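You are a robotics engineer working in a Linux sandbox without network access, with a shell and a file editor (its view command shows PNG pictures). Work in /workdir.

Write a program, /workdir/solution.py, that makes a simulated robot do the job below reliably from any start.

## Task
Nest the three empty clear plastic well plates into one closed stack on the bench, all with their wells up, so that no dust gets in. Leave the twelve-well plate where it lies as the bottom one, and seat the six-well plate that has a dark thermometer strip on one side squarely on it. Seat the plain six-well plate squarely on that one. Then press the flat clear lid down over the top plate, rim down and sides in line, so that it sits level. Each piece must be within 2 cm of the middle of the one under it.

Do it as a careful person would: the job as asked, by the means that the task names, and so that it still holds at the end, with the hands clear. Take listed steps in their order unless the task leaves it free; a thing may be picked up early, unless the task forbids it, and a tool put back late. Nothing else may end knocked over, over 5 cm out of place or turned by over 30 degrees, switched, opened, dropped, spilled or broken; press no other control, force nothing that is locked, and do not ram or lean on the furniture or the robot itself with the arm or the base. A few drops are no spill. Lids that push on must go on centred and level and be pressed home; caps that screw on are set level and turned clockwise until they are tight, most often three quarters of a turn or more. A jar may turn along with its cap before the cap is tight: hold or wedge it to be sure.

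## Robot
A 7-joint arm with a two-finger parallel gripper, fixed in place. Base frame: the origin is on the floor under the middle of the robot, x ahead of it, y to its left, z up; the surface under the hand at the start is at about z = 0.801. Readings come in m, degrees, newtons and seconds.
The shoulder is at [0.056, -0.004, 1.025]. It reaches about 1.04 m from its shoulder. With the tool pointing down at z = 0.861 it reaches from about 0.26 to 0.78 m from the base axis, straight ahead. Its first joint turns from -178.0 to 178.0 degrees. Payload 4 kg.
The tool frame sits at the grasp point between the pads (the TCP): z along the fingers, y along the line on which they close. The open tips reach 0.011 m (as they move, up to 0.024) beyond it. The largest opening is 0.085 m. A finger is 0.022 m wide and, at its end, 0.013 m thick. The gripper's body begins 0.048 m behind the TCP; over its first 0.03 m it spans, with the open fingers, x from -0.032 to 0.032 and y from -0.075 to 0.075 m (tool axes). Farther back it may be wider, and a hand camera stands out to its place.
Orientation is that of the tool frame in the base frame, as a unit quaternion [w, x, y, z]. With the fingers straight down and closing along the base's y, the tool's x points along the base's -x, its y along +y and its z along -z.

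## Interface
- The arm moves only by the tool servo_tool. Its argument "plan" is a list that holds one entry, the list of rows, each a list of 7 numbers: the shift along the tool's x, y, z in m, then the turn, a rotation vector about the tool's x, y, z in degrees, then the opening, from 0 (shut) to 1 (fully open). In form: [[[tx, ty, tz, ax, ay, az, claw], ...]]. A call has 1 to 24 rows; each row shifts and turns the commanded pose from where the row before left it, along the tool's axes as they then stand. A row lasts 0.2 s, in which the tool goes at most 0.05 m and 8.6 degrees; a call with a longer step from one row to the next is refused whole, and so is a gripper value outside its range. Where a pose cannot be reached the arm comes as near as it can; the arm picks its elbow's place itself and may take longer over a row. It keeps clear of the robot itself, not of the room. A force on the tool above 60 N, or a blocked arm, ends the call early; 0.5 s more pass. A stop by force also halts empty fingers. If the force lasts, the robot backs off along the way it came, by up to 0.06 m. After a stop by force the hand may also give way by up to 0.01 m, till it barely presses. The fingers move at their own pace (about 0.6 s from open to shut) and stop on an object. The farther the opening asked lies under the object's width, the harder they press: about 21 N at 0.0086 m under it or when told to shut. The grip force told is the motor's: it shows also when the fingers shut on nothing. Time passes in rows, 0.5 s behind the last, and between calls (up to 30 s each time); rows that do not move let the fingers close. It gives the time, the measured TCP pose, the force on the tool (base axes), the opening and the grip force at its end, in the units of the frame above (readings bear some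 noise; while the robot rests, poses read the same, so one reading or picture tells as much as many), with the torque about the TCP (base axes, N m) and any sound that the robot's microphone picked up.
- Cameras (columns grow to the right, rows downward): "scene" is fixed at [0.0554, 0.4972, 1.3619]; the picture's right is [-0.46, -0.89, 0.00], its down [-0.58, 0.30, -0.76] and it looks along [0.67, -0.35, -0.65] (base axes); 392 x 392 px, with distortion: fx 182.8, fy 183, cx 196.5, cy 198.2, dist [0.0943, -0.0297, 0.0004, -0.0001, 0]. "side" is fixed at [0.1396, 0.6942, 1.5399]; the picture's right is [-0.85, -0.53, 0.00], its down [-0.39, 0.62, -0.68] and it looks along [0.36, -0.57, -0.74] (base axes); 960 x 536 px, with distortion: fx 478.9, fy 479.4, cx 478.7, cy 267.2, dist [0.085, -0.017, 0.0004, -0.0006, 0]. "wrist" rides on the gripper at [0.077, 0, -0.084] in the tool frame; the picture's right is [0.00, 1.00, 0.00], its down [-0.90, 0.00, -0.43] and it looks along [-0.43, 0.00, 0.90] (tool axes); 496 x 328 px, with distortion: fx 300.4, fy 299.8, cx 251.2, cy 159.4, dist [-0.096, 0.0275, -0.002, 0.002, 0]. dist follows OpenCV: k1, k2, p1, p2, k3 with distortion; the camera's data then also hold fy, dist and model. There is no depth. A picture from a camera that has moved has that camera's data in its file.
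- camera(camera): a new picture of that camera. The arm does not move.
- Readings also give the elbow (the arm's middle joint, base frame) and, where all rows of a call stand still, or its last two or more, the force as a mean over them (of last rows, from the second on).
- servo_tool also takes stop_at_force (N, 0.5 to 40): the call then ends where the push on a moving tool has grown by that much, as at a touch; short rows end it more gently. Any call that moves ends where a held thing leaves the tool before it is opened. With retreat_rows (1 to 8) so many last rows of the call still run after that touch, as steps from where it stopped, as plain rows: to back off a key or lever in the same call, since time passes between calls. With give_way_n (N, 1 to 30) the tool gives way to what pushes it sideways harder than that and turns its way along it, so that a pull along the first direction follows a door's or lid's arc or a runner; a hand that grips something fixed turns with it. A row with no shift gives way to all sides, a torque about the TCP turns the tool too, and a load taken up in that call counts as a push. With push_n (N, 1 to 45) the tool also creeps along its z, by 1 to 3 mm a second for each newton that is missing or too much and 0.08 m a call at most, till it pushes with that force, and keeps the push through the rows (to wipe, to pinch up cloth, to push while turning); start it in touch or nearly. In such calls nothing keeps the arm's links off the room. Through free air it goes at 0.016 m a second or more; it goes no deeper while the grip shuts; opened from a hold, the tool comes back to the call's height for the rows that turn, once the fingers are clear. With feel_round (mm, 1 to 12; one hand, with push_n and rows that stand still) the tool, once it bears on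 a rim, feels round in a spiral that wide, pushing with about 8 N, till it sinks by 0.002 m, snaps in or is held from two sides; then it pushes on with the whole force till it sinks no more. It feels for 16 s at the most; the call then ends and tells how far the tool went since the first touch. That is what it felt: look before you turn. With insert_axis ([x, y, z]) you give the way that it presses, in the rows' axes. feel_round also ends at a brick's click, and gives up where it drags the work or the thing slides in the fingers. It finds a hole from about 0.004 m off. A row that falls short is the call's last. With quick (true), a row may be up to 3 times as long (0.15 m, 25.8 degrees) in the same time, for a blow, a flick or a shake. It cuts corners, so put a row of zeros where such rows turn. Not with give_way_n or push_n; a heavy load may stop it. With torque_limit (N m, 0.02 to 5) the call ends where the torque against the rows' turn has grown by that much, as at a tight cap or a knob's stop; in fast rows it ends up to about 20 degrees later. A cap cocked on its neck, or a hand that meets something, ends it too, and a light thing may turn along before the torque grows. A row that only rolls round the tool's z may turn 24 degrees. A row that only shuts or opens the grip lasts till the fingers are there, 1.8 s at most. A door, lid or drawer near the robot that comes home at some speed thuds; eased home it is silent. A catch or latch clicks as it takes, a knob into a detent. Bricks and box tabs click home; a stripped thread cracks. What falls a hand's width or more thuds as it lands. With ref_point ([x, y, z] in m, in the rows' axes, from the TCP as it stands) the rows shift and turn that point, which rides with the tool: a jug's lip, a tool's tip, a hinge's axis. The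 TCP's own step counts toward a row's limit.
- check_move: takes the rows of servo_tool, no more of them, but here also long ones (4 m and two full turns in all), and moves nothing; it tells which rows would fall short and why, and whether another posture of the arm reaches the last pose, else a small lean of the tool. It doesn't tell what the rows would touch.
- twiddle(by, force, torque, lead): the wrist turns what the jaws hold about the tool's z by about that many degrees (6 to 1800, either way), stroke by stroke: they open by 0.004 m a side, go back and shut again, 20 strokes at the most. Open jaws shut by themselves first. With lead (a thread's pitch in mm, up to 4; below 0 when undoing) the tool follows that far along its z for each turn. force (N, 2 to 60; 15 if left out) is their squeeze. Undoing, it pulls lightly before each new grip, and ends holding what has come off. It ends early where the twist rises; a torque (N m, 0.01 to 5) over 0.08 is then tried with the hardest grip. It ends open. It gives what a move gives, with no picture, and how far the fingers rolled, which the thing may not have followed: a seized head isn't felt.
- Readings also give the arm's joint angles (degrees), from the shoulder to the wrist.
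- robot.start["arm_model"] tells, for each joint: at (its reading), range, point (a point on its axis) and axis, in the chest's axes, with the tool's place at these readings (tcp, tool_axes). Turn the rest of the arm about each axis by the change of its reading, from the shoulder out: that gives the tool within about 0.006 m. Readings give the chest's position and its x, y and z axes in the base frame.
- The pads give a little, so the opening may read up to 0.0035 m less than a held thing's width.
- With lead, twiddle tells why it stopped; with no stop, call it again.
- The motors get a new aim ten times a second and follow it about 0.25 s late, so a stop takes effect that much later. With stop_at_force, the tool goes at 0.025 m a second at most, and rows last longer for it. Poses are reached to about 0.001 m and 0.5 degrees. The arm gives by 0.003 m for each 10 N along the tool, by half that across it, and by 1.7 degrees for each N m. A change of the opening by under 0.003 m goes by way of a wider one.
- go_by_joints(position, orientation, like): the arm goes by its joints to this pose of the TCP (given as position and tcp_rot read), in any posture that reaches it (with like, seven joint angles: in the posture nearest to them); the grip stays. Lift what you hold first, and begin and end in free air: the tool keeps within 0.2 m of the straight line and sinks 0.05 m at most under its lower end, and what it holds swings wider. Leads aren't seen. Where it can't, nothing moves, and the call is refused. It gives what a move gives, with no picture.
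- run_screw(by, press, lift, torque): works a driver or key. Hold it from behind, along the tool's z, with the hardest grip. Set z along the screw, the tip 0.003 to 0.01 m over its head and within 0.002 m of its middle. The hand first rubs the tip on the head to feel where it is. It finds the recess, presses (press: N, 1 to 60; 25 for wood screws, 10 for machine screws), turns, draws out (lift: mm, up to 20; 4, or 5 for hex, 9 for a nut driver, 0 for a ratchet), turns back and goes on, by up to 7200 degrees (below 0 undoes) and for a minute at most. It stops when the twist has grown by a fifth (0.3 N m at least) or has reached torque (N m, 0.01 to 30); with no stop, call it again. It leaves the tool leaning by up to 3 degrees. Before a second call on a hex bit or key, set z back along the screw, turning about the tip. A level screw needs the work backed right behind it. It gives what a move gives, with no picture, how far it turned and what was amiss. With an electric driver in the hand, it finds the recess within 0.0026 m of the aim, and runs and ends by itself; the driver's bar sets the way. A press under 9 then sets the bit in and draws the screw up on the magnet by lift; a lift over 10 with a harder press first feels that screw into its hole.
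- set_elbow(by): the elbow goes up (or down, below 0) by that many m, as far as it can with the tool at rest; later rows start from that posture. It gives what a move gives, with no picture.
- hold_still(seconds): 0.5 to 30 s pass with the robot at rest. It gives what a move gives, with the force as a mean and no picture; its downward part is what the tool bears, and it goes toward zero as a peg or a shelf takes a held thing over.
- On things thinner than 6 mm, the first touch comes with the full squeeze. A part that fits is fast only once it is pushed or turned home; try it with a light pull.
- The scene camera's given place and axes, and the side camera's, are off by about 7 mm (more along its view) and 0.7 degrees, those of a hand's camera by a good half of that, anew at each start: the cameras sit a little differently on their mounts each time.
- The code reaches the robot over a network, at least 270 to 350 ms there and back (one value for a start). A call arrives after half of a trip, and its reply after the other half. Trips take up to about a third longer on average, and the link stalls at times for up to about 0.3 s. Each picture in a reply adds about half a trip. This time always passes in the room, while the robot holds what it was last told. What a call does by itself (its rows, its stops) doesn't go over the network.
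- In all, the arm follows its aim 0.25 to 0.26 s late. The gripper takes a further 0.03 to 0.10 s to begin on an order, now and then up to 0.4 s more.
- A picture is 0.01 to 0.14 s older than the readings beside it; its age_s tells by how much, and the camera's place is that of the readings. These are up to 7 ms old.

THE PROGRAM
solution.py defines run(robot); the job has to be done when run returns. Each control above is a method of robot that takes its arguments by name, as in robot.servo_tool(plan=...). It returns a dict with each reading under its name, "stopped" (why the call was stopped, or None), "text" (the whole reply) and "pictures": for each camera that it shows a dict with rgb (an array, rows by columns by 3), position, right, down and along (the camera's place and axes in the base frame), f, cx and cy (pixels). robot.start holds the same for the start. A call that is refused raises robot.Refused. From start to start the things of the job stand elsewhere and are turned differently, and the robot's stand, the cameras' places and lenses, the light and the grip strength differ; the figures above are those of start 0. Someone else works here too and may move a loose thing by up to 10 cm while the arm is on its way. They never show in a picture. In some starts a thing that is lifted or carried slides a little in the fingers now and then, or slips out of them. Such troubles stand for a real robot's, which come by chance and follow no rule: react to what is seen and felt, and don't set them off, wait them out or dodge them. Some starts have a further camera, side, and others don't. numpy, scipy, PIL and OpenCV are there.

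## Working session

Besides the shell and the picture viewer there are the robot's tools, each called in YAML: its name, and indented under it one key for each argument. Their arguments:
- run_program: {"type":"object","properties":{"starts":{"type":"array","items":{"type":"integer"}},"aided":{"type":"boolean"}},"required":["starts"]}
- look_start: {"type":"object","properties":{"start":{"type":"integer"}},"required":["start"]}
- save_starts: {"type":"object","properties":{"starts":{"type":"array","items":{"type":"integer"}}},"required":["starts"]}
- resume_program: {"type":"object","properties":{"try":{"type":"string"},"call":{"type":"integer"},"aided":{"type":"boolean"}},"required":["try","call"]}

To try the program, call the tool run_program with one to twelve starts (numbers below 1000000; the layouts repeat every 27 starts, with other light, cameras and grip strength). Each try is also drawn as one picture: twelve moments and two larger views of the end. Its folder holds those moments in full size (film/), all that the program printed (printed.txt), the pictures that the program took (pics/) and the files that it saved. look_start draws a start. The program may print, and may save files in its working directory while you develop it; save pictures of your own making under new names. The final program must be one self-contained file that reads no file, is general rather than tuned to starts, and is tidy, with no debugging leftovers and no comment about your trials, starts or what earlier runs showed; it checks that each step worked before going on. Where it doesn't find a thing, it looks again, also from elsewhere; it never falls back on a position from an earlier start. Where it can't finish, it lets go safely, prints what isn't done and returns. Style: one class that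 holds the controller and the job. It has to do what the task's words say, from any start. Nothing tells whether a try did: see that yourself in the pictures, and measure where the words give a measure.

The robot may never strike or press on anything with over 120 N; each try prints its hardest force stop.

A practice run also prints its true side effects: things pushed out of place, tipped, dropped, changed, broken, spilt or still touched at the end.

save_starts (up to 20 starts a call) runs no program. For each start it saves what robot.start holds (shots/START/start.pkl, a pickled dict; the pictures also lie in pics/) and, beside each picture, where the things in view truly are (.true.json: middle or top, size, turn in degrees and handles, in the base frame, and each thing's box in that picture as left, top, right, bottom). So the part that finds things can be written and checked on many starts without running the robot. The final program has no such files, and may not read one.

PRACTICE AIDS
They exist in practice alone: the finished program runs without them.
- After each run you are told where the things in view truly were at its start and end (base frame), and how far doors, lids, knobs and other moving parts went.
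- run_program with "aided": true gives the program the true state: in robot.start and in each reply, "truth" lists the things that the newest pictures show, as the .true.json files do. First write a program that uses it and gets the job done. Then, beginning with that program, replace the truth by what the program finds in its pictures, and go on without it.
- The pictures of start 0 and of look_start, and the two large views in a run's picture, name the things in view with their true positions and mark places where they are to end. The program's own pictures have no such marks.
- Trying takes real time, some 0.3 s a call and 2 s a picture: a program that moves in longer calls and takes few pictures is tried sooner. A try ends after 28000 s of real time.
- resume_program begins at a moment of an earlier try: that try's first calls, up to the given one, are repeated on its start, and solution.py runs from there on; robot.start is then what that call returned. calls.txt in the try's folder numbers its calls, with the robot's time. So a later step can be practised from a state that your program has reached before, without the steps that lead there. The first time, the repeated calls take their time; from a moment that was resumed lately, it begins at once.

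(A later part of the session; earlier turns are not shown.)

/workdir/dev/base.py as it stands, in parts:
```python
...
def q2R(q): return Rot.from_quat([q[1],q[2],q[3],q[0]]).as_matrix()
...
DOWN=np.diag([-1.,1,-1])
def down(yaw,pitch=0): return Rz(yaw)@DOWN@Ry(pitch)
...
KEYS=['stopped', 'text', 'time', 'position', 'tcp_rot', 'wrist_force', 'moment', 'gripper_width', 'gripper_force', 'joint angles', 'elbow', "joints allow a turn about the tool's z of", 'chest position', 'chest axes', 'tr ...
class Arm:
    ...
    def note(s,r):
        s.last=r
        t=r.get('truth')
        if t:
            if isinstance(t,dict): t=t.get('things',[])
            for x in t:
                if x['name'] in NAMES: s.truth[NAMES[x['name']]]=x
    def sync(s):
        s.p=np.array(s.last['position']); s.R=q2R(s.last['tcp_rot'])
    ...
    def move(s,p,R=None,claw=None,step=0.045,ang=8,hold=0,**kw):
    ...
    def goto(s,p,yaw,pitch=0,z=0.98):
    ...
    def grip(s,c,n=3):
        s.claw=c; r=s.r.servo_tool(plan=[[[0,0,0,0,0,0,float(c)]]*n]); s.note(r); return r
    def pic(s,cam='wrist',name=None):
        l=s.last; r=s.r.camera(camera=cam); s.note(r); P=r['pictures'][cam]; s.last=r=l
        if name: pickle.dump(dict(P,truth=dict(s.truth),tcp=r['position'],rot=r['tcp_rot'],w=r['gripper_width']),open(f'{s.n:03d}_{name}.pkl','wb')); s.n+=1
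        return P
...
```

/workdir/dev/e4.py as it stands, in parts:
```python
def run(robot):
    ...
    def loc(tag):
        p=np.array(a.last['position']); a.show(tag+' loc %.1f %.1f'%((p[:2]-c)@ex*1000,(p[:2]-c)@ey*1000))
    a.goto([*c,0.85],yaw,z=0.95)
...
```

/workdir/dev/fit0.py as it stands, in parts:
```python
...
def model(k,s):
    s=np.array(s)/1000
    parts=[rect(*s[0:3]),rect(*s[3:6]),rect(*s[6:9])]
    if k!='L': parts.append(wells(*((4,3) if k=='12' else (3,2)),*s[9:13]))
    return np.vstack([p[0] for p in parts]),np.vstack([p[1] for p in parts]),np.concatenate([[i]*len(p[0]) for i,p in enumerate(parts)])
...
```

View /workdir/v/a.png

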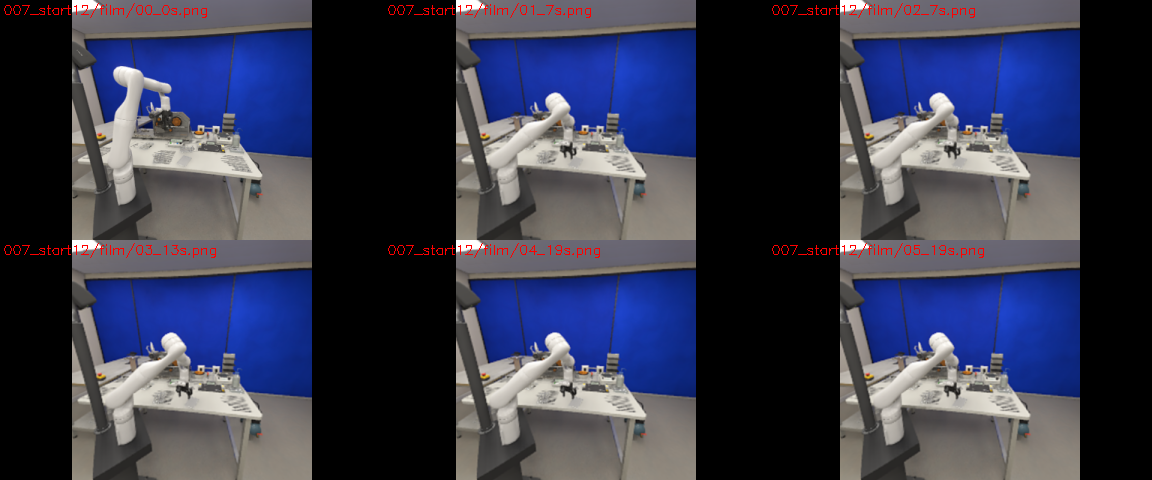

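```bash
cd /workdir; cat > dev/vis.py <<'EOF'
import numpy as np, cv2
from scipy.spatial.transform import Rotation as Rot
BENCH=0.800
def outline(a,b,z,side,step=0.003):
    """Points, tangents and outward normals (zero: seen from all sides) of a rectangle."""
    rows=[]
    for half,other,ax in ((a,b,0),(b,a,1)):
        for s in np.linspace(-half+0.004,half-0.004,int(2*half/step)):
            for sign in (-1,1):
                p,t,n=np.zeros((3,3)); p[ax],p[1-ax],p[2]=s,sign*other,z; t[ax]=1; n[1-ax]=sign*side
                rows.append(np.r_[p,t,n])
    return np.array(rows)
def well_centres(nx,ny,pitch):
    return np.array([[(i-(nx-1)/2)*pitch,(j-(ny-1)/2)*pitch] for i in range(nx) for j in range(ny)])
def rims(centres,r,z,step=0.003):
    a=np.linspace(0,2*np.pi,int(2*np.pi*r/step),endpoint=False); o=0*a
    return np.vstack([np.c_[x+r*np.cos(a),y+r*np.sin(a),o+z,-np.sin(a),np.cos(a),o,o,o,o] for x,y in centres])
WELLS={'six':(well_centres(3,2,0.03912),0.0180),'twelve':(well_centres(4,3,0.02601),0.01155)}
BODY=np.vstack([outline(.0633,.04215,.0006,1),outline(.0633,.04215,.0122,1),outline(.0613,.04015,.0197,0)])
EDGES={k:np.vstack([BODY,rims(c,r,.0202)]) for k,(c,r) in WELLS.items()}
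EDGES['lid']=np.vstack([outline(.0634,.0424,.0005,1),outline(.0634,.0424,.0082,0),outline(.060,.039,.0094,0)])
def planar(x,y,yaw,z=BENCH):
    T=np.eye(4); c,s=np.cos(yaw),np.sin(yaw); T[:2,:2]=[[c,-s],[s,c]]; T[:3,3]=x,y,z; return T
def twist(v):
    T=np.eye(4); T[:3,:3]=cv2.Rodrigues(np.array(v[3:6],float))[0]; T[:3,3]=v[:3]; return T
def sample(im,uv):
    flat=uv.reshape(-1,2).astype(np.float32); n=len(flat); pad=-n%256
    m=np.vstack([flat,np.zeros((pad,2),np.float32)]).reshape(-1,256,2)
    out=cv2.remap(im,m,None,cv2.INTER_LINEAR,borderMode=cv2.BORDER_CONSTANT,borderValue=0)
    return out.reshape(-1,*im.shape[2:])[:n].reshape(*uv.shape[:-1],*im.shape[2:])
def ridges(g,reach=2.0,sigma=0.9,level=0.03):
    """Thin bright lines of a log-brightness picture, as vectors of twice their normal's angle."""
    s=cv2.GaussianBlur(g,(0,0),sigma); fine=cv2.GaussianBlur(g,(0,0),0.6)
    xx,yy,xy=(cv2.Sobel(s,cv2.CV_32F,*d,ksize=3) for d in ((2,0),(0,2),(1,1)))
    c,d=yy-xx,-2*xy; ang=np.arctan2(d,c)/2
    v,u=np.indices(g.shape,np.float32); dx,dy=reach*np.cos(ang),reach*np.sin(ang)
    a,b=(cv2.remap(fine,u+k*dx,v+k*dy,cv2.INTER_LINEAR,borderMode=cv2.BORDER_REPLICATE) for k in (-1,1))
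    h=np.maximum(fine-np.maximum(a,b),0); w=h*h/(h*h+level**2)
    return np.dstack([w*np.cos(2*ang),w*np.sin(2*ang)]).astype(np.float32)
def make_view(P):
    V={k:P[k] for k in ('f','fy','cx','cy','dist','rgb')}
    R=Rot.from_matrix(np.c_[P['right'],P['down'],P['along']]).as_matrix()
    V['T']=np.eye(4); V['T'][:3,:3]=R; V['T'][:3,3]=P['position']
    grey=P['rgb'].astype(np.float32).mean(2); V['log']=np.log(grey+20)
    V['smooth']=cv2.GaussianBlur(V['log'],(0,0),0.6)
    dark=cv2.morphologyEx((grey<0.55*np.percentile(grey,75)).astype(np.uint8),cv2.MORPH_OPEN,np.ones((9,9),np.uint8))
    V['free']=1-cv2.dilate(dark,np.ones((9,9),np.uint8)).astype(np.float32)
    V['free'][:3]=V['free'][-3:]=V['free'][:,:3]=V['free'][:,-3:]=0
    V['ridge']=ridges(V['log'])*V['free'][...,None]
    return V
def project(V,cal,X):
    T=V['T']@twist(cal); c=(X-T[:3,3])@T[:3,:3]; z=np.maximum(c[...,2],1e-3)
    x,y=np.clip(c[...,0]/z,-1.3,1.3),np.clip(c[...,1]/z,-1.3,1.3); k1,k2,p1,p2,_=V['dist']; r2=x*x+y*y; g=1+k1*r2+k2*r2*r2
    return np.stack([V['f']*(x*g+2*p1*x*y+p2*(r2+2*x*x))+V['cx'],V['fy']*(y*g+p1*(r2+2*y*y)+2*p2*x*y)+V['cy']],-1)
def place(T,p): return p@T[:3,:3].T+T[:3,3]
def facing(V,cal,E,T):
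    """The model's points that face the camera, their pixels and their normals in the picture."""
    eye=(V['T'][:3,3]-T[:3,3])@T[:3,:3]; ray=eye-E[:,:3]
    E=E[(E[:,6:9]*ray).sum(1)>=0.12*np.abs(E[:,6:9]).sum(1)*np.linalg.norm(ray,axis=1)]
    u=project(V,cal,place(T,E[:,:3])); t=project(V,cal,place(T,E[:,:3]+1e-3*E[:,3:6]))-u
    t/=np.linalg.norm(t,axis=1,keepdims=True)+1e-9
    return E[:,:3],u,np.c_[-t[:,1],t[:,0]]
def double(n): return np.c_[n[:,0]**2-n[:,1]**2,2*n[:,0]*n[:,1]]
def score(V,cal,E,T):
    p,u,n=facing(V,cal,E,T); seen=sample(V['free'],u)
    return (sample(V['ridge'],u)*double(n)).sum()/max(seen.sum(),0.3*len(u)),seen.mean()
def scan(views,cal,E,T,axes,blur=0.0):
    """Best pose on a grid of small changes; axes maps a twist's index to its values."""
    grid=np.stack(np.meshgrid(*axes.values(),indexing='ij'),-1).reshape(-1,len(axes)).astype(np.float32); total=np.zeros(len(grid)); count=0
    for V in views:
        p,u,n=facing(V,cal,E,T); k=max(1,len(p)*len(grid)//1500000); p,u,n=p[::k],u[::k],n[::k]
        J=np.stack([(project(V,cal,place(T@twist(np.eye(6)[i]*1e-4),p))-u)/1e-4 for i in axes]).astype(np.float32)
        field=cv2.GaussianBlur(V['ridge'],(0,0),blur) if blur else V['ridge']
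        total+=sample(field,u.astype(np.float32)+np.tensordot(grid,J,1)).reshape(len(grid),-1)@double(n).ravel().astype(np.float32); count+=len(p)
    v=np.zeros(6); v[list(axes)]=grid[total.argmax()]
    return T@twist(v)
def span(r,step): return np.arange(-r,r+step/2,step)
def match(V,cal,E,T,reach):
    """Sub-pixel places of the bright line nearest to each point of the model."""
    p,u,n=facing(V,cal,E,T); s=span(reach+2,0.25); t=np.c_[n[:,1],-n[:,0]]
    q=u[:,None]+s[:,None]*n[:,None]; g=sum(sample(V['smooth'],q+e*t[:,None]) for e in (-1.2,0,1.2))/3
    g=cv2.GaussianBlur(g,(7,1),1.4,sigmaY=0.01)
    mid,left,right=g[:,8:-8],g[:,:-16],g[:,16:]; peak=2*mid-left-right; s=s[8:-8]
    j=np.argmax(np.minimum(peak,0.25)+0.05*peak-0.03*(s/reach)**2,1); i=np.arange(len(p))
    for _ in range(4):
        j=np.clip(j,1,len(s)-2); j=j+np.argmax(np.c_[peak[i,j-1],peak[i,j],peak[i,j+1]],1)-1
    ok=(j>0)&(j<len(s)-1); j=np.clip(j,1,len(s)-2)
    a,b,c=peak[i,j-1],peak[i,j],peak[i,j+1]; off=s[j]+0.125*np.clip((a-c)/np.minimum(a-2*b+c,-1e-6),-1,1)
    h=mid[i,j]-np.maximum(left[i,j],right[i,j]); m=u+off[:,None]*n
    ok&=(h>0.012)&(sample(V['free'],m)>0.99)
    w=np.clip(h/0.05,0,1)/(1+((left[i,j]-right[i,j])/0.2)**2)
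    return p[ok],m[ok],n[ok],w[ok]
def solve(misfit,weights,prior,rounds=3):
    """Robust Gauss-Newton from zero; prior holds each unknown's expected size."""
    x=np.zeros(len(prior)); r=misfit(x)
    J=np.stack([(misfit(1e-5*e)-r)/1e-5 for e in np.eye(len(x))],1)
    for _ in range(rounds):
        for _ in range(4):
            step=np.zeros(len(x)) if _==0 else step
            w=weights/(1+((r+J@step)/0.5)**2)
            step=-np.linalg.solve(J.T@(J*w[:,None])+np.diag(1/prior**2),J.T@(w*r)+x/prior**2)
        x=x+step; r=misfit(x)
    return x,r
PLANE=(0,1,5)
def refine(views,cal,E,T,dofs=PLANE,prior=(.01,.01,.01,.1,.1,.1),reaches=(2,1.5,1.25)):
    dofs=list(dofs)
    def pose(x):
        v=np.zeros(6); v[dofs]=x; return T@twist(v)
    for reach in reaches:
        M=[match(V,cal,E,T,reach) for V in views]
        if sum(len(m[0]) for m in M)<20: break
        x,r=solve(lambda x:np.concatenate([((project(V,cal,place(pose(x),p))-m)*n).sum(1) for V,(p,m,n,w) in zip(views,M)]),np.concatenate([m[3] for m in M]),np.array(prior)[dofs],1)
        T=pose(x)
    return T
def locate(views,cal,E,T,r=0.008,turn=0.08):
    T=scan(views,cal,E,T,{0:span(r,0.001),1:span(r,0.001),5:span(turn,0.02)},0.8)
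    return refine(views,cal,E,T)
def calibrate(views,E,T,cal=np.zeros(6)):
    own=[]
    for V in views:
        t=scan([V],cal,E,T,{0:span(.012,.001),1:span(.012,.001),5:span(.06,.02)},1.2)
        t=scan([V],cal,E,t,{0:span(.005,.0007),1:span(.005,.0007),2:span(.009,.0015)},0.7)
        own.append(refine([V],cal,E,t,range(6),(.01,.01,.01,.01,.01,.1)))
    for reach in (1.5,1.5,1.25):
        M=[match(V,cal,E,t,reach) for V,t in zip(views,own)]
        pose=lambda x:T@twist([x[6],x[7],0,0,0,x[8]])
        x,r=solve(lambda x:np.concatenate([((project(V,cal+x[:6],place(pose(x),p))-m)*n).sum(1) for V,(p,m,n,w) in zip(views,M)]),np.concatenate([m[3] for m in M]),np.array([.004]*3+[.008]*3+[.1,.1,1]))
        cal,T=cal+x[:6],pose(x); own=[T]*len(views)
    return cal,T,np.median(abs(r))
def xyyaw(T): return np.array([T[0,3]*1000,T[1,3]*1000,np.degrees(np.arctan2(T[1,0],T[0,0]))]).round(2)
KIND={'12':'twelve','6':'six','T':'six','L':'lid'}
def tpose(t): return planar(*t['centre'][:2],np.radians(t['yaw']))
def draw(V,cal,items,k=3):
    im=cv2.resize(V['rgb'][...,::-1],None,fx=k,fy=k,interpolation=cv2.INTER_CUBIC)
    for (E,T),col in zip(items,[(0,0,255),(255,0,0),(0,160,0),(255,0,255),(0,200,200)]*4):
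        for u in facing(V,cal,E,T)[1]: cv2.circle(im,tuple(np.round((u+.5)*k-.5).astype(int).tolist()),1,col,-1)
    return im
EOF
cat > dev/t1.py <<'EOF'
import sys,glob,pickle,time; sys.path.insert(0,'dev')
from vis import *
np.set_printoptions(suppress=True,precision=2,linewidth=150)
D={}
for f in sorted(glob.glob('runs/005_start12/*.pkl')):
    P=pickle.load(open(f,'rb')); D.setdefault(f.split('_')[-1][:-4],[]).append(make_view(P))
for k in ['T','12','6']:
  for sel in (slice(None),[1,3,-1]):
    t=time.time(); vs=list(np.array(D[k])[sel]); cal,T,r=calibrate(vs,EDGES[KIND[k]],tpose(P['truth'][k])); print(k,cal[:3]*1000,np.degrees(cal[3:]),xyyaw(T),round(r,2),round(time.time()-t,1))
cal,T,r=calibrate(D['6'],EDGES['six'],tpose(P['truth']['6']))
for k in D:
    for i,V in enumerate(D[k]):
        E=EDGES[KIND[k]]; T=locate([V],cal,E,tpose(P['truth'][k])); T6=refine([V],cal,E,T,range(6)); print(k,xyyaw(T),np.array(score(V,cal,E,T)),'| 6dof',xyyaw(T6),round(T6[2,3]*1000,1),np.degrees(T6[:2,2]))
        cv2.imwrite(f'v/g{k}_{i}.png',draw(V,cal,[(E,T)]))
EOF
python3 dev/t1.py
```

```text
T [ 1.06 -1.28 -4.32] [-0.15  0.24  0.17] [294.3  454.21  35.38] 0.17 0.9
T [ 0.96 -1.06 -4.42] [-0.07  0.3   0.  ] [294.36 454.25  35.57] 0.12 0.5
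12 [ 0.46 -0.97 -4.5 ] [-0.07  0.44 -0.09] [ 318.53  160.04 -118.8 ] 0.18 1.2
12 [ 0.58 -0.94 -4.48] [-0.05  0.41 -0.14] [ 318.57  160.03 -118.75] 0.15 0.6
6 [ 0.76 -1.32 -4.37] [-0.16  0.35  0.06] [588.62 129.05 -35.28] 0.19 1.0
6 [ 0.13 -1.31 -4.33] [-0.16  0.57 -0.35] [588.66 128.97 -34.81] 0.12 0.5
12 [ 318.46  160.21 -118.98] [0.72 0.98] | 6dof [ 318.64  160.12 -118.97] 800.1 [-0.68  0.31]
12 [ 318.57  160.11 -118.95] [0.7  0.99] | 6dof [ 318.63  160.07 -118.96] 799.9 [-0.13  0.09]
12 [ 318.35  160.14 -119.03] [0.65 1.  ] | 6dof [ 318.41  160.11 -119.04] 800.0 [-0.07  0.05]
12 [ 318.46  160.19 -119.  ] [0.68 1.  ] | 6dof [ 318.42  160.18 -119.02] 800.0 [0.15 0.05]
12 [ 318.46  159.98 -119.04] [0.55 0.97] | 6dof [ 318.28  159.68 -119.  ] 799.7 [0.12 0.17]
12 [ 318.64  159.91 -118.99] [0.79 0.99] | 6dof [ 318.58  159.97 -119.  ] 799.8 [-0.01 -0.04]
L [475.68  -8.38  27.78] [0.61 1.  ] | 6dof [475.63  -8.39  27.73] 800.3 [-0.13 -0.01]
L [475.29  -8.29  27.61] [0.61 1.  ] | 6dof [475.24  -8.35  27.61] 800.4 [-0.08  0.11]
L [475.45  -8.23  27.63] [0.51 1.  ] | 6dof [475.17  -8.37  27.6 ] 800.3 [0.12 0.19]
L [475.64  -7.78  27.65] [0.51 1.  ] | 6dof [475.62  -7.74  27.67] 800.0 [-0.01 -0.17]
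L [475.69  -8.28  27.59] [0.53 1.  ] | 6dof [475.63  -8.21  27.79] 799.6 [-0.02 -0.65]
L [475.72  -8.22  27.6 ] [0.53 1.  ] | 6dof [475.78  -8.15  27.67] 800.6 [-0.09 -0.01]
6 [588.62 129.28 -35.31] [0.76 1.  ] | 6dof [588.56 129.23 -35.3 ] 800.3 [0.17 0.21]
6 [588.51 128.96 -35.31] [0.71 1.  ] | 6dof [588.45 129.02 -35.31] 800.2 [-0.01 -0.08]
6 [588.67 129.08 -35.36] [0.63 1.  ] | 6dof [588.85 129.   -35.32] 799.8 [-0.15 -0.01]
6 [588.65 128.94 -35.21] [0.65 0.99] | 6dof [588.61 128.87 -35.2 ] 799.8 [0.01 0.06]
6 [588.48 128.98 -35.29] [0.5 1. ] | 6dof [588.56 129.11 -35.36] 800.1 [-0.03 -0.18]
6 [588.75 129.09 -35.28] [0.75 1.  ] | 6dof [588.77 129.1  -35.29] 800.0 [-0.07 -0.05]
T [294.39 454.37  35.52] [0.65 1.  ] | 6dof [294.36 454.41  35.53] 800.2 [ 0.06 -0.24]
T [294.41 454.19  35.49] [0.88 0.99] | 6dof [294.48 454.2   35.48] 799.9 [-0.17  0.03]
T [294.05 454.21  35.47] [0.76 1.  ] | 6dof [294.34 454.4   35.45] 799.6 [-0.14 -0.04]
T [294.28 454.17  35.58] [0.73 0.99] | 6dof [294.31 454.13  35.57] 800.0 [-0.1   0.13]
T [294.35 454.23  35.43] [0.64 0.98] | 6dof [294.39 454.2   35.5 ] 800.0 [-0.11 -0.04]
```

```bash
cd /workdir; cat > dev/x.py <<'EOF'
np.set_printoptions(suppress=True,precision=2,linewidth=150)
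class X(Arm):
    cal=np.r_[.00076,-.00132,-.00437,np.radians([-.16,.35,.06])]
    def view(s,name='v'): return make_view(s.pic(name=name))
    def look(s,k,yaw=None,h=0.875):
        for i in range(3):
            t=s.truth[k]; c=np.array(t['centre'][:2]); y=t['yaw'] if yaw is None else yaw
            az=np.degrees(np.arctan2(c[1],c[0])); y=(y-az+150)%180-150+az
            s.goto([*c,h],y,z=0.93); V=s.view(k)
            if np.linalg.norm(s.truth[k]['centre'][:2]-c)<0.004: break
        T=locate([V],s.cal,EDGES[KIND[k]],planar(*c,np.radians(y),s.truth[k]['foot_top_z'][0])); print('look',k,xyyaw(T),np.array(score(V,s.cal,EDGES[KIND[k]],T)))
        s.T=T; return T[:2,3],xyyaw(T)[2]
    def loc(s,tag):
        r=s.last; p=(np.array(r['position'])-s.T[:3,3])@s.T[:3,:3]*1000; R=s.T[:3,:3]
        rv=Rot.from_matrix(R.T@q2R(r['tcp_rot'])@DOWN).as_rotvec(degrees=True)
        print('%-14s'%tag,'loc',p.round(1),'rot',rv.round(1),'F',(np.array(r.get('mean force',r['wrist_force']))@R).round(1),'M',(np.array(r['moment'])@R).round(2),'w %.1f g %.1f'%(r['gripper_width']*1000,r['gripper_force']),'STOP '+r['stopped'][11:50] if r['stopped'] else '', *[(k,r[k]) for k in r if k not in KEYS+['mean force'] and not k.startswith('stopped')])
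    def tr(s,k,name='v'):
        V=s.view(name); t=s.truth[k]; print('   truth',k,t['centre'],t['yaw'],'tilt',t['tilt'],t['foot_top_z']); return V
    def push(s,f,n=6,**kw):
        s.note(s.r.servo_tool(plan=[[[0,0,0,0,0,0,s.claw]]*n],push_n=f,**kw)); s.sync()
EOF
cat > dev/e4.py <<'EOF'
def run(robot):
    a=X(robot)
    a.look('L'); a.grip(0.6); a.move(a.p+[0,0,-0.03]); a.grip(0.975)
    c,yaw=a.look('L'); R=down(yaw)
    a.move([*c,0.828],R,hold=2); a.loc('above'); a.move([*c,0.812],step=0.001,stop_at_force=3); a.loc('touch')
    a.push(3); a.loc('push')
    for w in (0.93,0.89,0.85):
        a.grip(w); a.loc('grip %.2f'%w)
    a.move(a.p+[0,0,0.015],step=0.005); a.loc('lift'); a.tr('L')
    a.move(a.p+[0,0,-0.0135],step=0.005); a.grip(1); a.loc('open'); a.move(a.p+[0,0,0.03],step=0.005); a.tr('L')
    c,yaw=a.look('L'); R=down(yaw)
    a.move([*c,0.826],R,hold=2); a.loc('above'); a.move([*c,0.812],step=0.001,stop_at_force=3); a.loc('touch')
    for f in (5,10,15,20,25,30):
        a.push(f); a.loc('push %d'%f)
        if a.last['position'][2]<0.814: break
    a.move(a.p+[0,0,0.006],step=0.002,hold=2); a.loc('up'); a.tr('L')
    a.move(a.p+[0,0,0.01],step=0.002,hold=2); a.loc('up'); a.tr('L')
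    a.note(robot.hold_still(seconds=10)); a.loc('wait'); a.tr('L')
    a.grip(0.8); a.loc('grip'); a.grip(1); a.loc('open'); a.tr('L')
    a.note(robot.hold_still(seconds=10)); a.loc('wait'); a.tr('L')
EOF
cat dev/base.py dev/vis.py dev/x.py dev/e4.py > solution.py
```

```text
(no output)
```

run_program:
  starts: [12]
  aided: true

```text
start 12: the program ran to its end; ended at 83 s after 42 calls; force stops 0; side effects: plate lid is still touched; picture: runs/008_start12/film.png
truly, at the start (base frame, m): six-well plate with thermometer strip middle [0.295, 0.455, 0.81], turned 36.0 degrees; twelve-well plate middle [0.319, 0.161, 0.81], turned -119.0 degrees; six-well plate middle [0.589, 0.13, 0.81], turned -35.0 degrees; well plate lid middle [0.476, -0.008, 0.805], turned 28.0 degrees; feed button middle [0.533, 0.284, 0.834], slid to -0.0 (shut 0.0, open 0.004); reset button middle [0.56, 0.258, 0.834], slid to -0.0 (shut 0.0, open 0.004); apply button middle [0.507, 0.311, 0.834], slid to -0.0 (shut 0.0, open 0.004); labeller power switch middle [0.586, 0.231, 0.839], turned to 60.0 degrees (shut 0.0, open 60.0); printer cover middle [0.608, 0.485, 1.012], turned to -0.0 degrees (shut 0.0, open 165.0)
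truly, at the end (base frame, m): six-well plate with thermometer strip middle [0.295, 0.455, 0.81], turned 36.0 degrees; twelve-well plate middle [0.319, 0.161, 0.81], turned -119.0 degrees; six-well plate middle [0.589, 0.13, 0.81], turned -35.0 degrees; well plate lid middle [0.475, -0.006, 0.807], turned 28.0 degrees; labeller power switch middle [0.586, 0.231, 0.839], turned to 60.0 degrees (shut 0.0, open 60.0); reset button middle [0.56, 0.258, 0.834], slid to -0.0 (shut 0.0, open 0.004); feed button middle [0.533, 0.284, 0.834], slid to -0.0 (shut 0.0, open 0.004); apply button middle [0.507, 0.311, 0.834], slid to -0.0 (shut 0.0, open 0.004)
truly, parts that move: feed button slides from 0 (shut) to 4 (open) mm: -0 at the start, -0 to -0 on the way, -0 at the end; reset button slides from 0 (shut) to 4 (open) mm: -0 at the start, -0 to -0 on the way, -0 at the end; apply button slides from 0 (shut) to 4 (open) mm: -0 at the start, -0 to -0 on the way, -0 at the end; labeller power switch turns from 0 (shut) to 60 (open) degrees: 60 at the start, 60 to 60 on the way, 60 at the end; printer cover turns from 0 (shut) to 165 (open) degrees: -0 at the start, -0 to -0 on the way, -0 at the end; read button slides from 0 (shut) to 4 (open) mm: -0 at the start, -0 to -0 on the way, -0 at the end
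.01] w 76.6 g 3.8 
grip 0.85      loc [ 1.   0.2 24.5] rot [-0.  -0.1  0.1] F [-0.8  1.2 12.7] M [0.01 0.03 0.03] w 73.1 g 7.0 
lift           loc [ 1.3 -0.5 25.3] rot [0.1 0.1 0. ] F [ 0.8  0.5 -0.1] M [-0.02  0.02  0.  ] w 75.5 g 0.1 STOP row 3: the held thing left the tool; th
   truth L [0.476, -0.007, 0.805] 28.0 tilt 0 [0.8, 0.81]
open           loc [ 1.9 -0.2 25.4] rot [-0.  -0.1  0. ] F [ 0.2 -0.1  0.3] M [ 0.01 -0.03  0.02] w 85.3 g 0.0 
   truth L [0.476, -0.007, 0.805] 28.0 tilt 0 [0.8, 0.81]
look L [475.26  -7.84  27.61] [0.56 1.  ]
above          loc [-2.1  1.8 27. ] rot [ 0.   0.  -0.1] F [ 0.2 -0.  -0.8] M [ 0.02 -0.03  0.  ] w 85.3 g 0.0 
touch          loc [ 0.1  0.8 18.5] rot [-0.1  0.  -0.1] F [-0.3 -0.2  1.2] M [-0.04  0.01 -0.01] w 85.3 g 0.2 STOP row 9: the force on the tool changed by
push 5         loc [ 0.3  1.  17.9] rot [-0.2  0.1  0. ] F [-0.9  0.6  3.9] M [-0.03  0.01 -0.01] w 85.3 g 0.0 
push 10        loc [ 0.5  1.  17.5] rot [-0.1  0.   0. ] F [-1.7 -0.1  9.1] M [ 0.09  0.03 -0.03] w 85.7 g 0.1 
push 15        loc [ 0.6  1.  16.7] rot [-0.7 -0.1  0. ] F [-3.4  1.1 13.9] M [-0.22  0.05  0.04] w 85.8 g 0.1 
push 20        loc [ 0.6  1.1 15.9] rot [-1.2 -0.2 -0.1] F [-4.4  0.8 19.2] M [-0.53  0.06 -0.07] w 85.8 g 1.1 
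push 25        loc [ 1.3  0.8 14. ] rot [-0.4 -0.3 -0.1] F [-5.1  0.2 23.5] M [-0.02  0.03  0.02] w 85.8 g 0.5 
push 30        loc [ 2.   1.1 11.6] rot [-0.1 -0.2  0. ] F [-4.9  0.5 28.1] M [0.26 0.19 0.01] w 85.8 g 0.9 
up             loc [ 2.2  1.1 11.6] rot [-0.1 -0.2  0. ] F [ 0.2 -1.2 17.5] M [0.21 0.16 0.02] w 85.8 g 0.9 
   truth L [0.477, -0.006, 0.805] 28.0 tilt 0 [0.8, 0.81]
SHORT [-0.   -0.   -0.01] [-0.2  0.2 -0. ]
up             loc [ 0.8  1.6 13.7] rot [-0.1  0.   0. ] F [-0.1 -0.5  0. ] M [-0.    0.01 -0.02] w 85.8 g 0.9 
   truth L [0.475, -0.006, 0.807] 28.0 tilt 0 [0.802, 0.812]
wait           loc [ 0.7  1.5 13.7] rot [-0.1  0.   0. ] F [ 0. -0.  0.] M [-0.01  0.02  0.01] w 85.8 g 0.8 
   truth L [0.475, -0.006, 0.807] 28.0 tilt 0 [0.802, 0.812]
grip           loc [ 0.8  1.6 13.7] rot [-0.1  0.   0. ] F [ 0.1  0.1 -0.2] M [-0.01 -0.05 -0.01] w 85.8 g 36.4 
open           loc [ 0.8  1.6 13.6] rot [-0.1  0.   0. ] F [ 0.1 -0.  -0.5] M [-0.    0.01  0.04] w 85.8 g 0.3 
   truth L [0.475, -0.006, 0.807] 28.0 tilt 0 [0.802, 0.812]
wait           loc [ 0.8  1.6 13.6] rot [-0.1  0.   0. ] F [ 0.   0.  -0.1] M [-0.02  0.01 -0.01] w 85.8 g 0.5 
   truth L [0.475, -0.006, 0.807] 28.0 tilt 0 [0.802, 0.812]
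```

```bash
cd /workdir; head -10 runs/008_start12/printed.txt | cut -c1-200
```

```text
look L [475.28  -7.92  27.62] [0.57 1.  ]
look L [475.34  -8.12  27.63] [0.59 1.  ]
above          loc [-0.8  0.1 27.6] rot [-0.1  0.1  0.2] F [ 0.2 -0.3 -0.4] M [-0.   -0.02  0.  ] w 83.0 g 0.0 
touch          loc [ 0.3 -0.4 20.2] rot [0.  0.1 0.2] F [-0.  -1.1  2.2] M [ 0.04 -0.02 -0.02] w 83.0 g 0.6 STOP row 12: the force on the tool changed b
push           loc [ 0.4 -0.4 19.9] rot [0.1 0.1 0.2] F [-0.3 -0.3  2.8] M [0.11 0.02 0.  ] w 83.5 g 1.4 
grip 0.93      loc [ 0.4 -1.  21.1] rot [ 0.1 -0.   0.1] F [-0.4 -0.5  5.4] M [0.07 0.01 0.  ] w 80.2 g 3.1 
grip 0.89      loc [ 0.9  0.  23.1] rot [ 0.2 -0.2  0.1] F [-0.5  0.3  8.4] M [0.13 0.02 0.01] w 76.6 g 3.8 
grip 0.85      loc [ 1.   0.2 24.5] rot [-0.  -0.1  0.1] F [-0.8  1.2 12.7] M [0.01 0.03 0.03] w 73.1 g 7.0 
lift           loc [ 1.3 -0.5 25.3] rot [0.1 0.1 0. ] F [ 0.8  0.5 -0.1] M [-0.02  0.02  0.  ] w 75.5 g 0.1 STOP row 3: the held thing left the tool; th
   truth L [0.476, -0.007, 0.805] 28.0 tilt 0 [0.8, 0.81]
```

```bash
cd /workdir; python3 - <<'EOF'
s=open('dev/x.py').read()
s=s.replace("push_n=f,**kw)); s.sync()","push_n=f,**kw)); s.sync(); s.p[2]-=0.0003*s.last.get('mean force',s.last['wrist_force'])[2]")
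s+='''
    def tool(s,V): return V['T']@np.linalg.inv(MOUNT)
    def settle(s,p,R,n=6,tol=0.0003):
        p=np.array(p,float)
        for i in range(n):
            e=p-np.array(s.last['position']); er=Rot.from_matrix(R@q2R(s.last['tcp_rot']).T).as_rotvec()
            if np.linalg.norm(e[:2])<tol and abs(e[2])<0.0008 and np.linalg.norm(er)<0.005: break
            g=0.6; s.move(s.p+g*e,Rot.from_rotvec(0.5*er).as_matrix()@s.R,hold=2)
        s.loc('settled %d'%i)
MOUNT=np.eye(4); MOUNT[:3,3]=[0.077,0,-0.084]; a_=np.arctan2(.4306,.9025); MOUNT[:3,:3]=np.array([[0,1,0],[-np.cos(a_),0,-np.sin(a_)],[-np.sin(a_),0,np.cos(a_)]]).T
def T4(p,R): T=np.eye(4); T[:3,:3]=R; T[:3,3]=p; return T
'''
open('dev/x.py','w').write(s)
EOF
cat > dev/e5.py <<'EOF'
def stack(a,k,zbase):
    c12,y12=a.look('12' if k=='T' else 'T',h=0.875+zbase); T12=a.T
    c,yaw=a.look(k); R=down(yaw); E=EDGES['six']
    a.grip(0.026/0.085); a.move([*c,0.852],R,hold=2); a.loc('above'); a.move([*c,0.831],step=0.004,stop_at_force=4); a.loc('in')
    for w in (0.18,0.0): a.grip(w); a.loc('grip')
    tool=T4(a.last['position'],q2R(a.last['tcp_rot'])); H=np.linalg.inv(tool)@a.T
    a.move(a.p+[0,0,0.07],step=0.02); a.loc('up'); V=a.tr(k)
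    tool=T4(a.last['position'],q2R(a.last['tcp_rot'])); print('mount',(np.linalg.inv(tool)@V['T'])[:3,3]*1000,Rot.from_matrix((np.linalg.inv(tool)@V['T'])[:3,:3].T@MOUNT[:3,:3]).as_rotvec(degrees=True))
    T=locate([V],a.cal,E,tool@H,0.004,0.04); T=refine([V],a.cal,E,T,range(6)); H=np.linalg.inv(tool)@T
    print('in hand',H[:3,3]*1000,Rot.from_matrix(DOWN@H[:3,:3]).as_rotvec(degrees=True),score(V,a.cal,E,T))
    a.T=T12; G=T12.copy(); G[2,3]+=0.0203; goal=G@np.linalg.inv(H); p,R=goal[:3,3],goal[:3,:3]
    a.goto(p+[0,0,0.03],y12,z=0.92); a.move(p+[0,0,0.003],R,step=0.01,hold=2); print('goal',(p-T12[:3,3])@T12[:3,:3]*1000); a.settle(p+[0,0,0.002],R); a.tr(k)
    a.move(a.p+[0,0,-0.014],step=0.001,stop_at_force=4); a.loc('touch'); a.tr(k)
    a.push(8); a.loc('push'); a.tr(k)
    a.move(a.p+[0,0,0.002])
    for d in ([1,0],[-1,0],[0,1],[0,-1]):
        p0=a.p.copy(); a.move(p0+T12[:3,:2]@d*0.002,step=0.001,hold=2); a.loc('side'); a.move(p0,step=0.001); 
        if k=='T': break
    a.grip(0.026/0.085); a.loc('open'); a.move(a.p+[0,0,0.05],step=0.01); a.grip(1); a.tr(k); print(a.truth['12'])
def run(robot):
    a=X(robot)
    stack(a,'T',0); stack(a,'6',0.018)
EOF
cat dev/base.py dev/vis.py dev/x.py dev/e5.py > solution.py
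```

```text
(no output)
```

run_program:
  starts: [12]
  aided: true

```text
start 12: the program ran to its end; ended at 130 s after 82 calls; force stops 0; side effects: none; picture: runs/009_start12/film.png
truly, at the start (base frame, m): six-well plate with thermometer strip middle [0.295, 0.455, 0.81], turned 36.0 degrees; twelve-well plate middle [0.319, 0.161, 0.81], turned -119.0 degrees; six-well plate middle [0.589, 0.13, 0.81], turned -35.0 degrees; well plate lid middle [0.476, -0.008, 0.805], turned 28.0 degrees; feed button middle [0.533, 0.284, 0.834], slid to -0.0 (shut 0.0, open 0.004); reset button middle [0.56, 0.258, 0.834], slid to -0.0 (shut 0.0, open 0.004); apply button middle [0.507, 0.311, 0.834], slid to -0.0 (shut 0.0, open 0.004); labeller power switch middle [0.586, 0.231, 0.839], turned to 60.0 degrees (shut 0.0, open 60.0); printer cover middle [0.608, 0.485, 1.012], turned to -0.0 degrees (shut 0.0, open 165.0)
truly, at the end (base frame, m): six-well plate with thermometer strip middle [0.297, 0.417, 0.81], turned 15.0 degrees; twelve-well plate middle [0.306, 0.169, 0.81], turned -119.0 degrees; six-well plate middle [0.297, 0.418, 0.828], turned 15.0 degrees; well plate lid middle [0.476, -0.008, 0.805], turned 28.0 degrees; apply button middle [0.507, 0.311, 0.834], slid to -0.0 (shut 0.0, open 0.004); print head lever middle [0.465, 0.595, 0.994], turned to -0.0 degrees (shut 0.0, open 85.0); feed button middle [0.533, 0.284, 0.834], slid to -0.0 (shut 0.0, open 0.004); reset button middle [0.56, 0.258, 0.834], slid to -0.0 (shut 0.0, open 0.004); print head middle [0.525, 0.643, 0.961], slid to -0.0 (shut 0.0, open 0.01); printer cover middle [0.608, 0.485, 1.012], turned to -0.0 degrees (shut 0.0, open 165.0); labeller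 power switch middle [0.586, 0.231, 0.839], turned to 60.0 degrees (shut 0.0, open 60.0); ribbon take-up knob middle [0.538, 0.626, 1.053], turned to 0.0 degrees (shut 0.0, open 360.0); liner rewind knob middle [0.639, 0.528, 0.916], turned to 0.0 degrees (shut 0.0, open 360.0); ribbon supply knob middle [0.605, 0.562, 1.054], turned to 0.0 degrees (shut 0.0, open 360.0); applicator swing arm middle [0.484, 0.756, 1.045], turned to -0.0 degrees (shut 0.0, open 104.0); label reel middle [0.694, 0.494, 1.012], turned -45.0 degrees
truly, parts that move: feed button slides from 0 (shut) to 4 (open) mm: -0 at the start, -0 to -0 on the way, -0 at the end; reset button slides from 0 (shut) to 4 (open) mm: -0 at the start, -0 to -0 on the way, -0 at the end; apply button slides from 0 (shut) to 4 (open) mm: -0 at the start, -0 to -0 on the way, -0 at the end; labeller power switch turns from 0 (shut) to 60 (open) degrees: 60 at the start, 60 to 60 on the way, 60 at the end; printer cover turns from 0 (shut) to 165 (open) degrees: -0 at the start, -0 to -0 on the way, -0 at the end; print head lever turns from 0 (shut) to 85 (open) degrees: -0 at the start, -0 to -0 on the way, -0 at the end; liner rewind knob turns from 0 (shut) to 360 (open) degrees: 0 at the start, 0 to 0 on the way, 0 at the end; print head slides from 0 (shut) to 10 (open) mm: -0 at the start, -0 to -0 on the way, -0 at the end
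      loc [-1.7 -0.2 43.8] rot [ 0.1  0.4 -0. ] F [-0.3 -0.   4.6] M [-0.03  0.02  0.04] w 25.9 g 0.6 
   truth T [0.294, 0.419, 0.81] 15.0 tilt 0 [0.8, 0.82]
{'name': 'twelve-well plate', 'centre': [0.306, 0.169, 0.81], 'size': [0.128, 0.085, 0.02], 'yaw': -119.0, 'tilt': 0, 'foot_top_z': [0.8, 0.82]}
look T [294.06 418.29  14.78] [0.88 1.  ]
look 6 [588.55 129.02 -35.31] [0.72 1.  ]
above          loc [ 1.  -1.4 53. ] rot [ 0.5 -0.4 -0.3] F [-0.3  0.2 -0.5] M [0.02 0.   0.03] w 25.8 g 0.0 
in             loc [ 0.5 -1.6 31.9] rot [ 0.5 -0.3 -0.4] F [ 0.   0.1 -0.1] M [-0.01  0.04  0.01] w 25.8 g 0.0 
grip           loc [ 0.6 -1.6 32.4] rot [ 0.5 -0.4 -0.3] F [ 0.   0.2 -0.2] M [-0.01  0.02 -0.01] w 15.6 g 0.1 
grip           loc [ 0.6 -1.6 32.4] rot [ 0.5 -0.4 -0.3] F [-0.   0.1  0. ] M [ 0.01 -0.02 -0.01] w 12.4 g 36.4 
up             loc [  0.4  -1.6 103.1] rot [ 0.6 -0.3 -0.4] F [-0.7  0.5 -0.4] M [-0.02 -0.01  0.02] w 12.4 g 37.1 
   truth 6 [0.588, 0.128, 0.881] -36.0 tilt 0 [0.871, 0.891]
mount [ 77.03  -0.57 -84.71] [0.09 0.06 0.13]
in hand [ 0.79 -0.69 32.21] [-0.57  0.26  0.01] (np.float64(0.7348124158127516), np.float32(0.63833445))
goal [ 0.64  0.37 52.52]
settled 5      loc [ 0.4  0.3 54.7] rot [ 0.5 -0.3  0. ] F [-0.8  1.1  4.8] M [-0.15  0.33 -0.11] w 11.9 g 36.4 
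   truth 6 [0.294, 0.419, 0.83] 15.0 tilt 0 [0.82, 0.84]
touch          loc [ 0.8 -0.1 54. ] rot [ 0.6 -0.7  0.1] F [-0.5  1.3  1.3] M [-0.   -0.01  0.01] w 11.9 g 37.1 STOP row 5: the force on the tool changed by
   truth 6 [0.296, 0.418, 0.829] 15.0 tilt 1 [0.818, 0.84]
push           loc [ 1.7  0.1 52.8] rot [ 1.  -0.9  0.3] F [-0.3 -1.6  6.6] M [0.09 0.1  0.02] w 11.9 g 36.1 
   truth 6 [0.296, 0.419, 0.828] 15.0 tilt 0 [0.818, 0.838]
side           loc [ 3.2 -0.  52.9] rot [ 0.9 -0.8  0.3] F [-1.1 -0.2  4.3] M [ 0.09  0.01 -0.02] w 11.9 g 36.7 
side           loc [-0.1  0.  52.9] rot [ 0.8 -0.9  0.1] F [ 0.7 -0.3  4.3] M [0.01 0.04 0.04] w 11.9 g 36.9 
side           loc [ 1.2  0.9 52.9] rot [ 0.7 -0.8  0.1] F [-0.7 -0.8  4.9] M [0.01 0.01 0.01] w 11.9 g 37.3 
side           loc [ 1.4 -2.8 52.8] rot [ 0.7 -0.8  0.3] F [0.  0.5 3.2] M [-0.06  0.01  0.04] w 11.9 g 37.1 
open           loc [ 2.1 -1.7 52.7] rot [ 0.6 -0.8  0.1] F [0.1 0.  0.2] M [ 0.01 -0.    0.  ] w 26.1 g 0.0 
   truth 6 [0.297, 0.418, 0.828] 15.0 tilt 0 [0.818, 0.838]
{'name': 'twelve-well plate', 'centre': [0.306, 0.169, 0.81], 'size': [0.128, 0.085, 0.02], 'yaw': -119.0, 'tilt': 0, 'foot_top_z': [0.8, 0.82]}
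```

```bash
cd /workdir; head -32 runs/009_start12/printed.txt | cut -c1-170
```

```text
look 12 [ 318.63  160.37 -118.96] [0.7 1. ]
look T [294.08 454.18  35.51] [0.88 0.99]
above          loc [-0.8 -2.1 52.1] rot [-0.1  0.1  0. ] F [-0.   0.3 -0.7] M [-0.   -0.02 -0.01] w 26.4 g 0.1 
in             loc [-0.6 -0.9 30.3] rot [-0.1  0.1  0. ] F [ 0.3 -0.7 -0.1] M [ 0.02 -0.05  0.  ] w 26.4 g 0.2 
grip           loc [-0.5 -1.1 30.4] rot [-0.1  0.1  0. ] F [0.1 0.1 0.1] M [ 0.03 -0.01  0.01] w 15.2 g 0.1 
grip           loc [-0.5 -1.1 30.4] rot [-0.1  0.1  0. ] F [-0.1 -0.1  0.2] M [-0.05 -0.    0.  ] w 13.1 g 36.6 
up             loc [ -0.7  -0.1 102.8] rot [-0.1  0.1  0. ] F [-0.   0.1 -1. ] M [0.01 0.01 0.02] w 13.1 g 37.1 
   truth T [0.295, 0.455, 0.883] 36.0 tilt 0 [0.872, 0.893]
mount [ 77.41  -0.16 -85.21] [ 0.02  0.02 -0.02]
in hand [-0.67 -0.03 30.  ] [-0.08 -0.19  0.22] (np.float64(0.8106824831646554), np.float32(0.6983123))
goal [-0.57 -0.01 50.3 ]
settled 5      loc [-1.2  0.3 52.2] rot [-0.  -0.3 -0. ] F [ 0.1 -0.3 -0.1] M [ 0.   -0.01 -0.01] w 0.0 g 27.0 
   truth T [0.294, 0.419, 0.81] 15.0 tilt 0 [0.8, 0.82]
touch          loc [-0.6  0.4 43.9] rot [-0.  -0.3 -0. ] F [-0.8 -0.2 -0.9] M [ 0.04 -0.03 -0.02] w 0.0 g 27.6 STOP row 13: the force on the tool changed b
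   truth T [0.294, 0.419, 0.81] 15.0 tilt 0 [0.8, 0.82]
push           loc [-0.7  0.5 43.9] rot [-0.  -0.3 -0. ] F [ 1.3 -0.7  8. ] M [-0.01 -0.06 -0.01] w 0.0 g 27.0 
   truth T [0.294, 0.419, 0.81] 15.0 tilt 0 [0.8, 0.82]
side           loc [ 0.2  0.4 44. ] rot [-0.  -0.3 -0. ] F [ 0.2  0.  -0.3] M [-0.04  0.07 -0.02] w 0.0 g 27.1 
open           loc [-1.7 -0.2 43.8] rot [ 0.1  0.4 -0. ] F [-0.3 -0.   4.6] M [-0.03  0.02  0.04] w 25.9 g 0.6 
   truth T [0.294, 0.419, 0.81] 15.0 tilt 0 [0.8, 0.82]
{'name': 'twelve-well plate', 'centre': [0.306, 0.169, 0.81], 'size': [0.128, 0.085, 0.02], 'yaw': -119.0, 'tilt': 0, 'foot_top_z': [0.8, 0.82]}
look T [294.06 418.29  14.78] [0.88 1.  ]
look 6 [588.55 129.02 -35.31] [0.72 1.  ]
above          loc [ 1.  -1.4 53. ] rot [ 0.5 -0.4 -0.3] F [-0.3  0.2 -0.5] M [0.02 0.   0.03] w 25.8 g 0.0 
in             loc [ 0.5 -1.6 31.9] rot [ 0.5 -0.3 -0.4] F [ 0.   0.1 -0.1] M [-0.01  0.04  0.01] w 25.8 g 0.0 
grip           loc [ 0.6 -1.6 32.4] rot [ 0.5 -0.4 -0.3] F [ 0.   0.2 -0.2] M [-0.01  0.02 -0.01] w 15.6 g 0.1 
grip           loc [ 0.6 -1.6 32.4] rot [ 0.5 -0.4 -0.3] F [-0.   0.1  0. ] M [ 0.01 -0.02 -0.01] w 12.4 g 36.4 
up             loc [  0.4  -1.6 103.1] rot [ 0.6 -0.3 -0.4] F [-0.7  0.5 -0.4] M [-0.02 -0.01  0.02] w 12.4 g 37.1 
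   truth 6 [0.588, 0.128, 0.881] -36.0 tilt 0 [0.871, 0.891]
mount [ 77.03  -0.57 -84.71] [0.09 0.06 0.13]
in hand [ 0.79 -0.69 32.21] [-0.57  0.26  0.01] (np.float64(0.7348124158127516), np.float32(0.63833445))
goal [ 0.64  0.37 52.52]
```

```bash
cd /workdir; cat > dev/e6.py <<'EOF'
def run(robot):
    a=X(robot)
    c,yaw=a.look('L'); R=down(yaw); ex=a.T[:3,0]; ey=a.T[:3,1]
    def still(tag,t=2): a.note(robot.hold_still(seconds=t)); a.loc(tag); print('      ',a.last['mean force'])
    q=np.r_[c,0.82]-ex*0.095
    a.move(q+[0,0,0.03]); a.move(q); a.move(q-[0,0,0.012],step=0.002,stop_at_force=3); a.loc('bench')
    for f in (10,25):
        a.push(f); a.loc('push')
    a.move(q,step=0.004,hold=2); a.loc('up'); still('up')
    a.move(q+[0,0,0.03])
    c,yaw=a.look('L'); R=down(yaw)
    a.move([*c,0.822],R,step=0.01,hold=2); a.settle([*c,0.8205],R,tol=0.00025); still('zero',4)
    for i in range(12):
        a.move(a.p+[0,0,-0.001],hold=3); a.loc('down')
        if a.last['position'][2]<0.8158: break
    a.move(np.array(a.last['position'])+[0,0,0.008],step=0.002,hold=2); a.loc('up'); a.tr('L'); still('hang',4)
    for i in range(12):
        a.move(a.p+[0,0,-0.001],hold=4); a.loc('down')
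EOF
cat dev/base.py dev/vis.py dev/x.py dev/e6.py > solution.py
```

```text
(no output)
```

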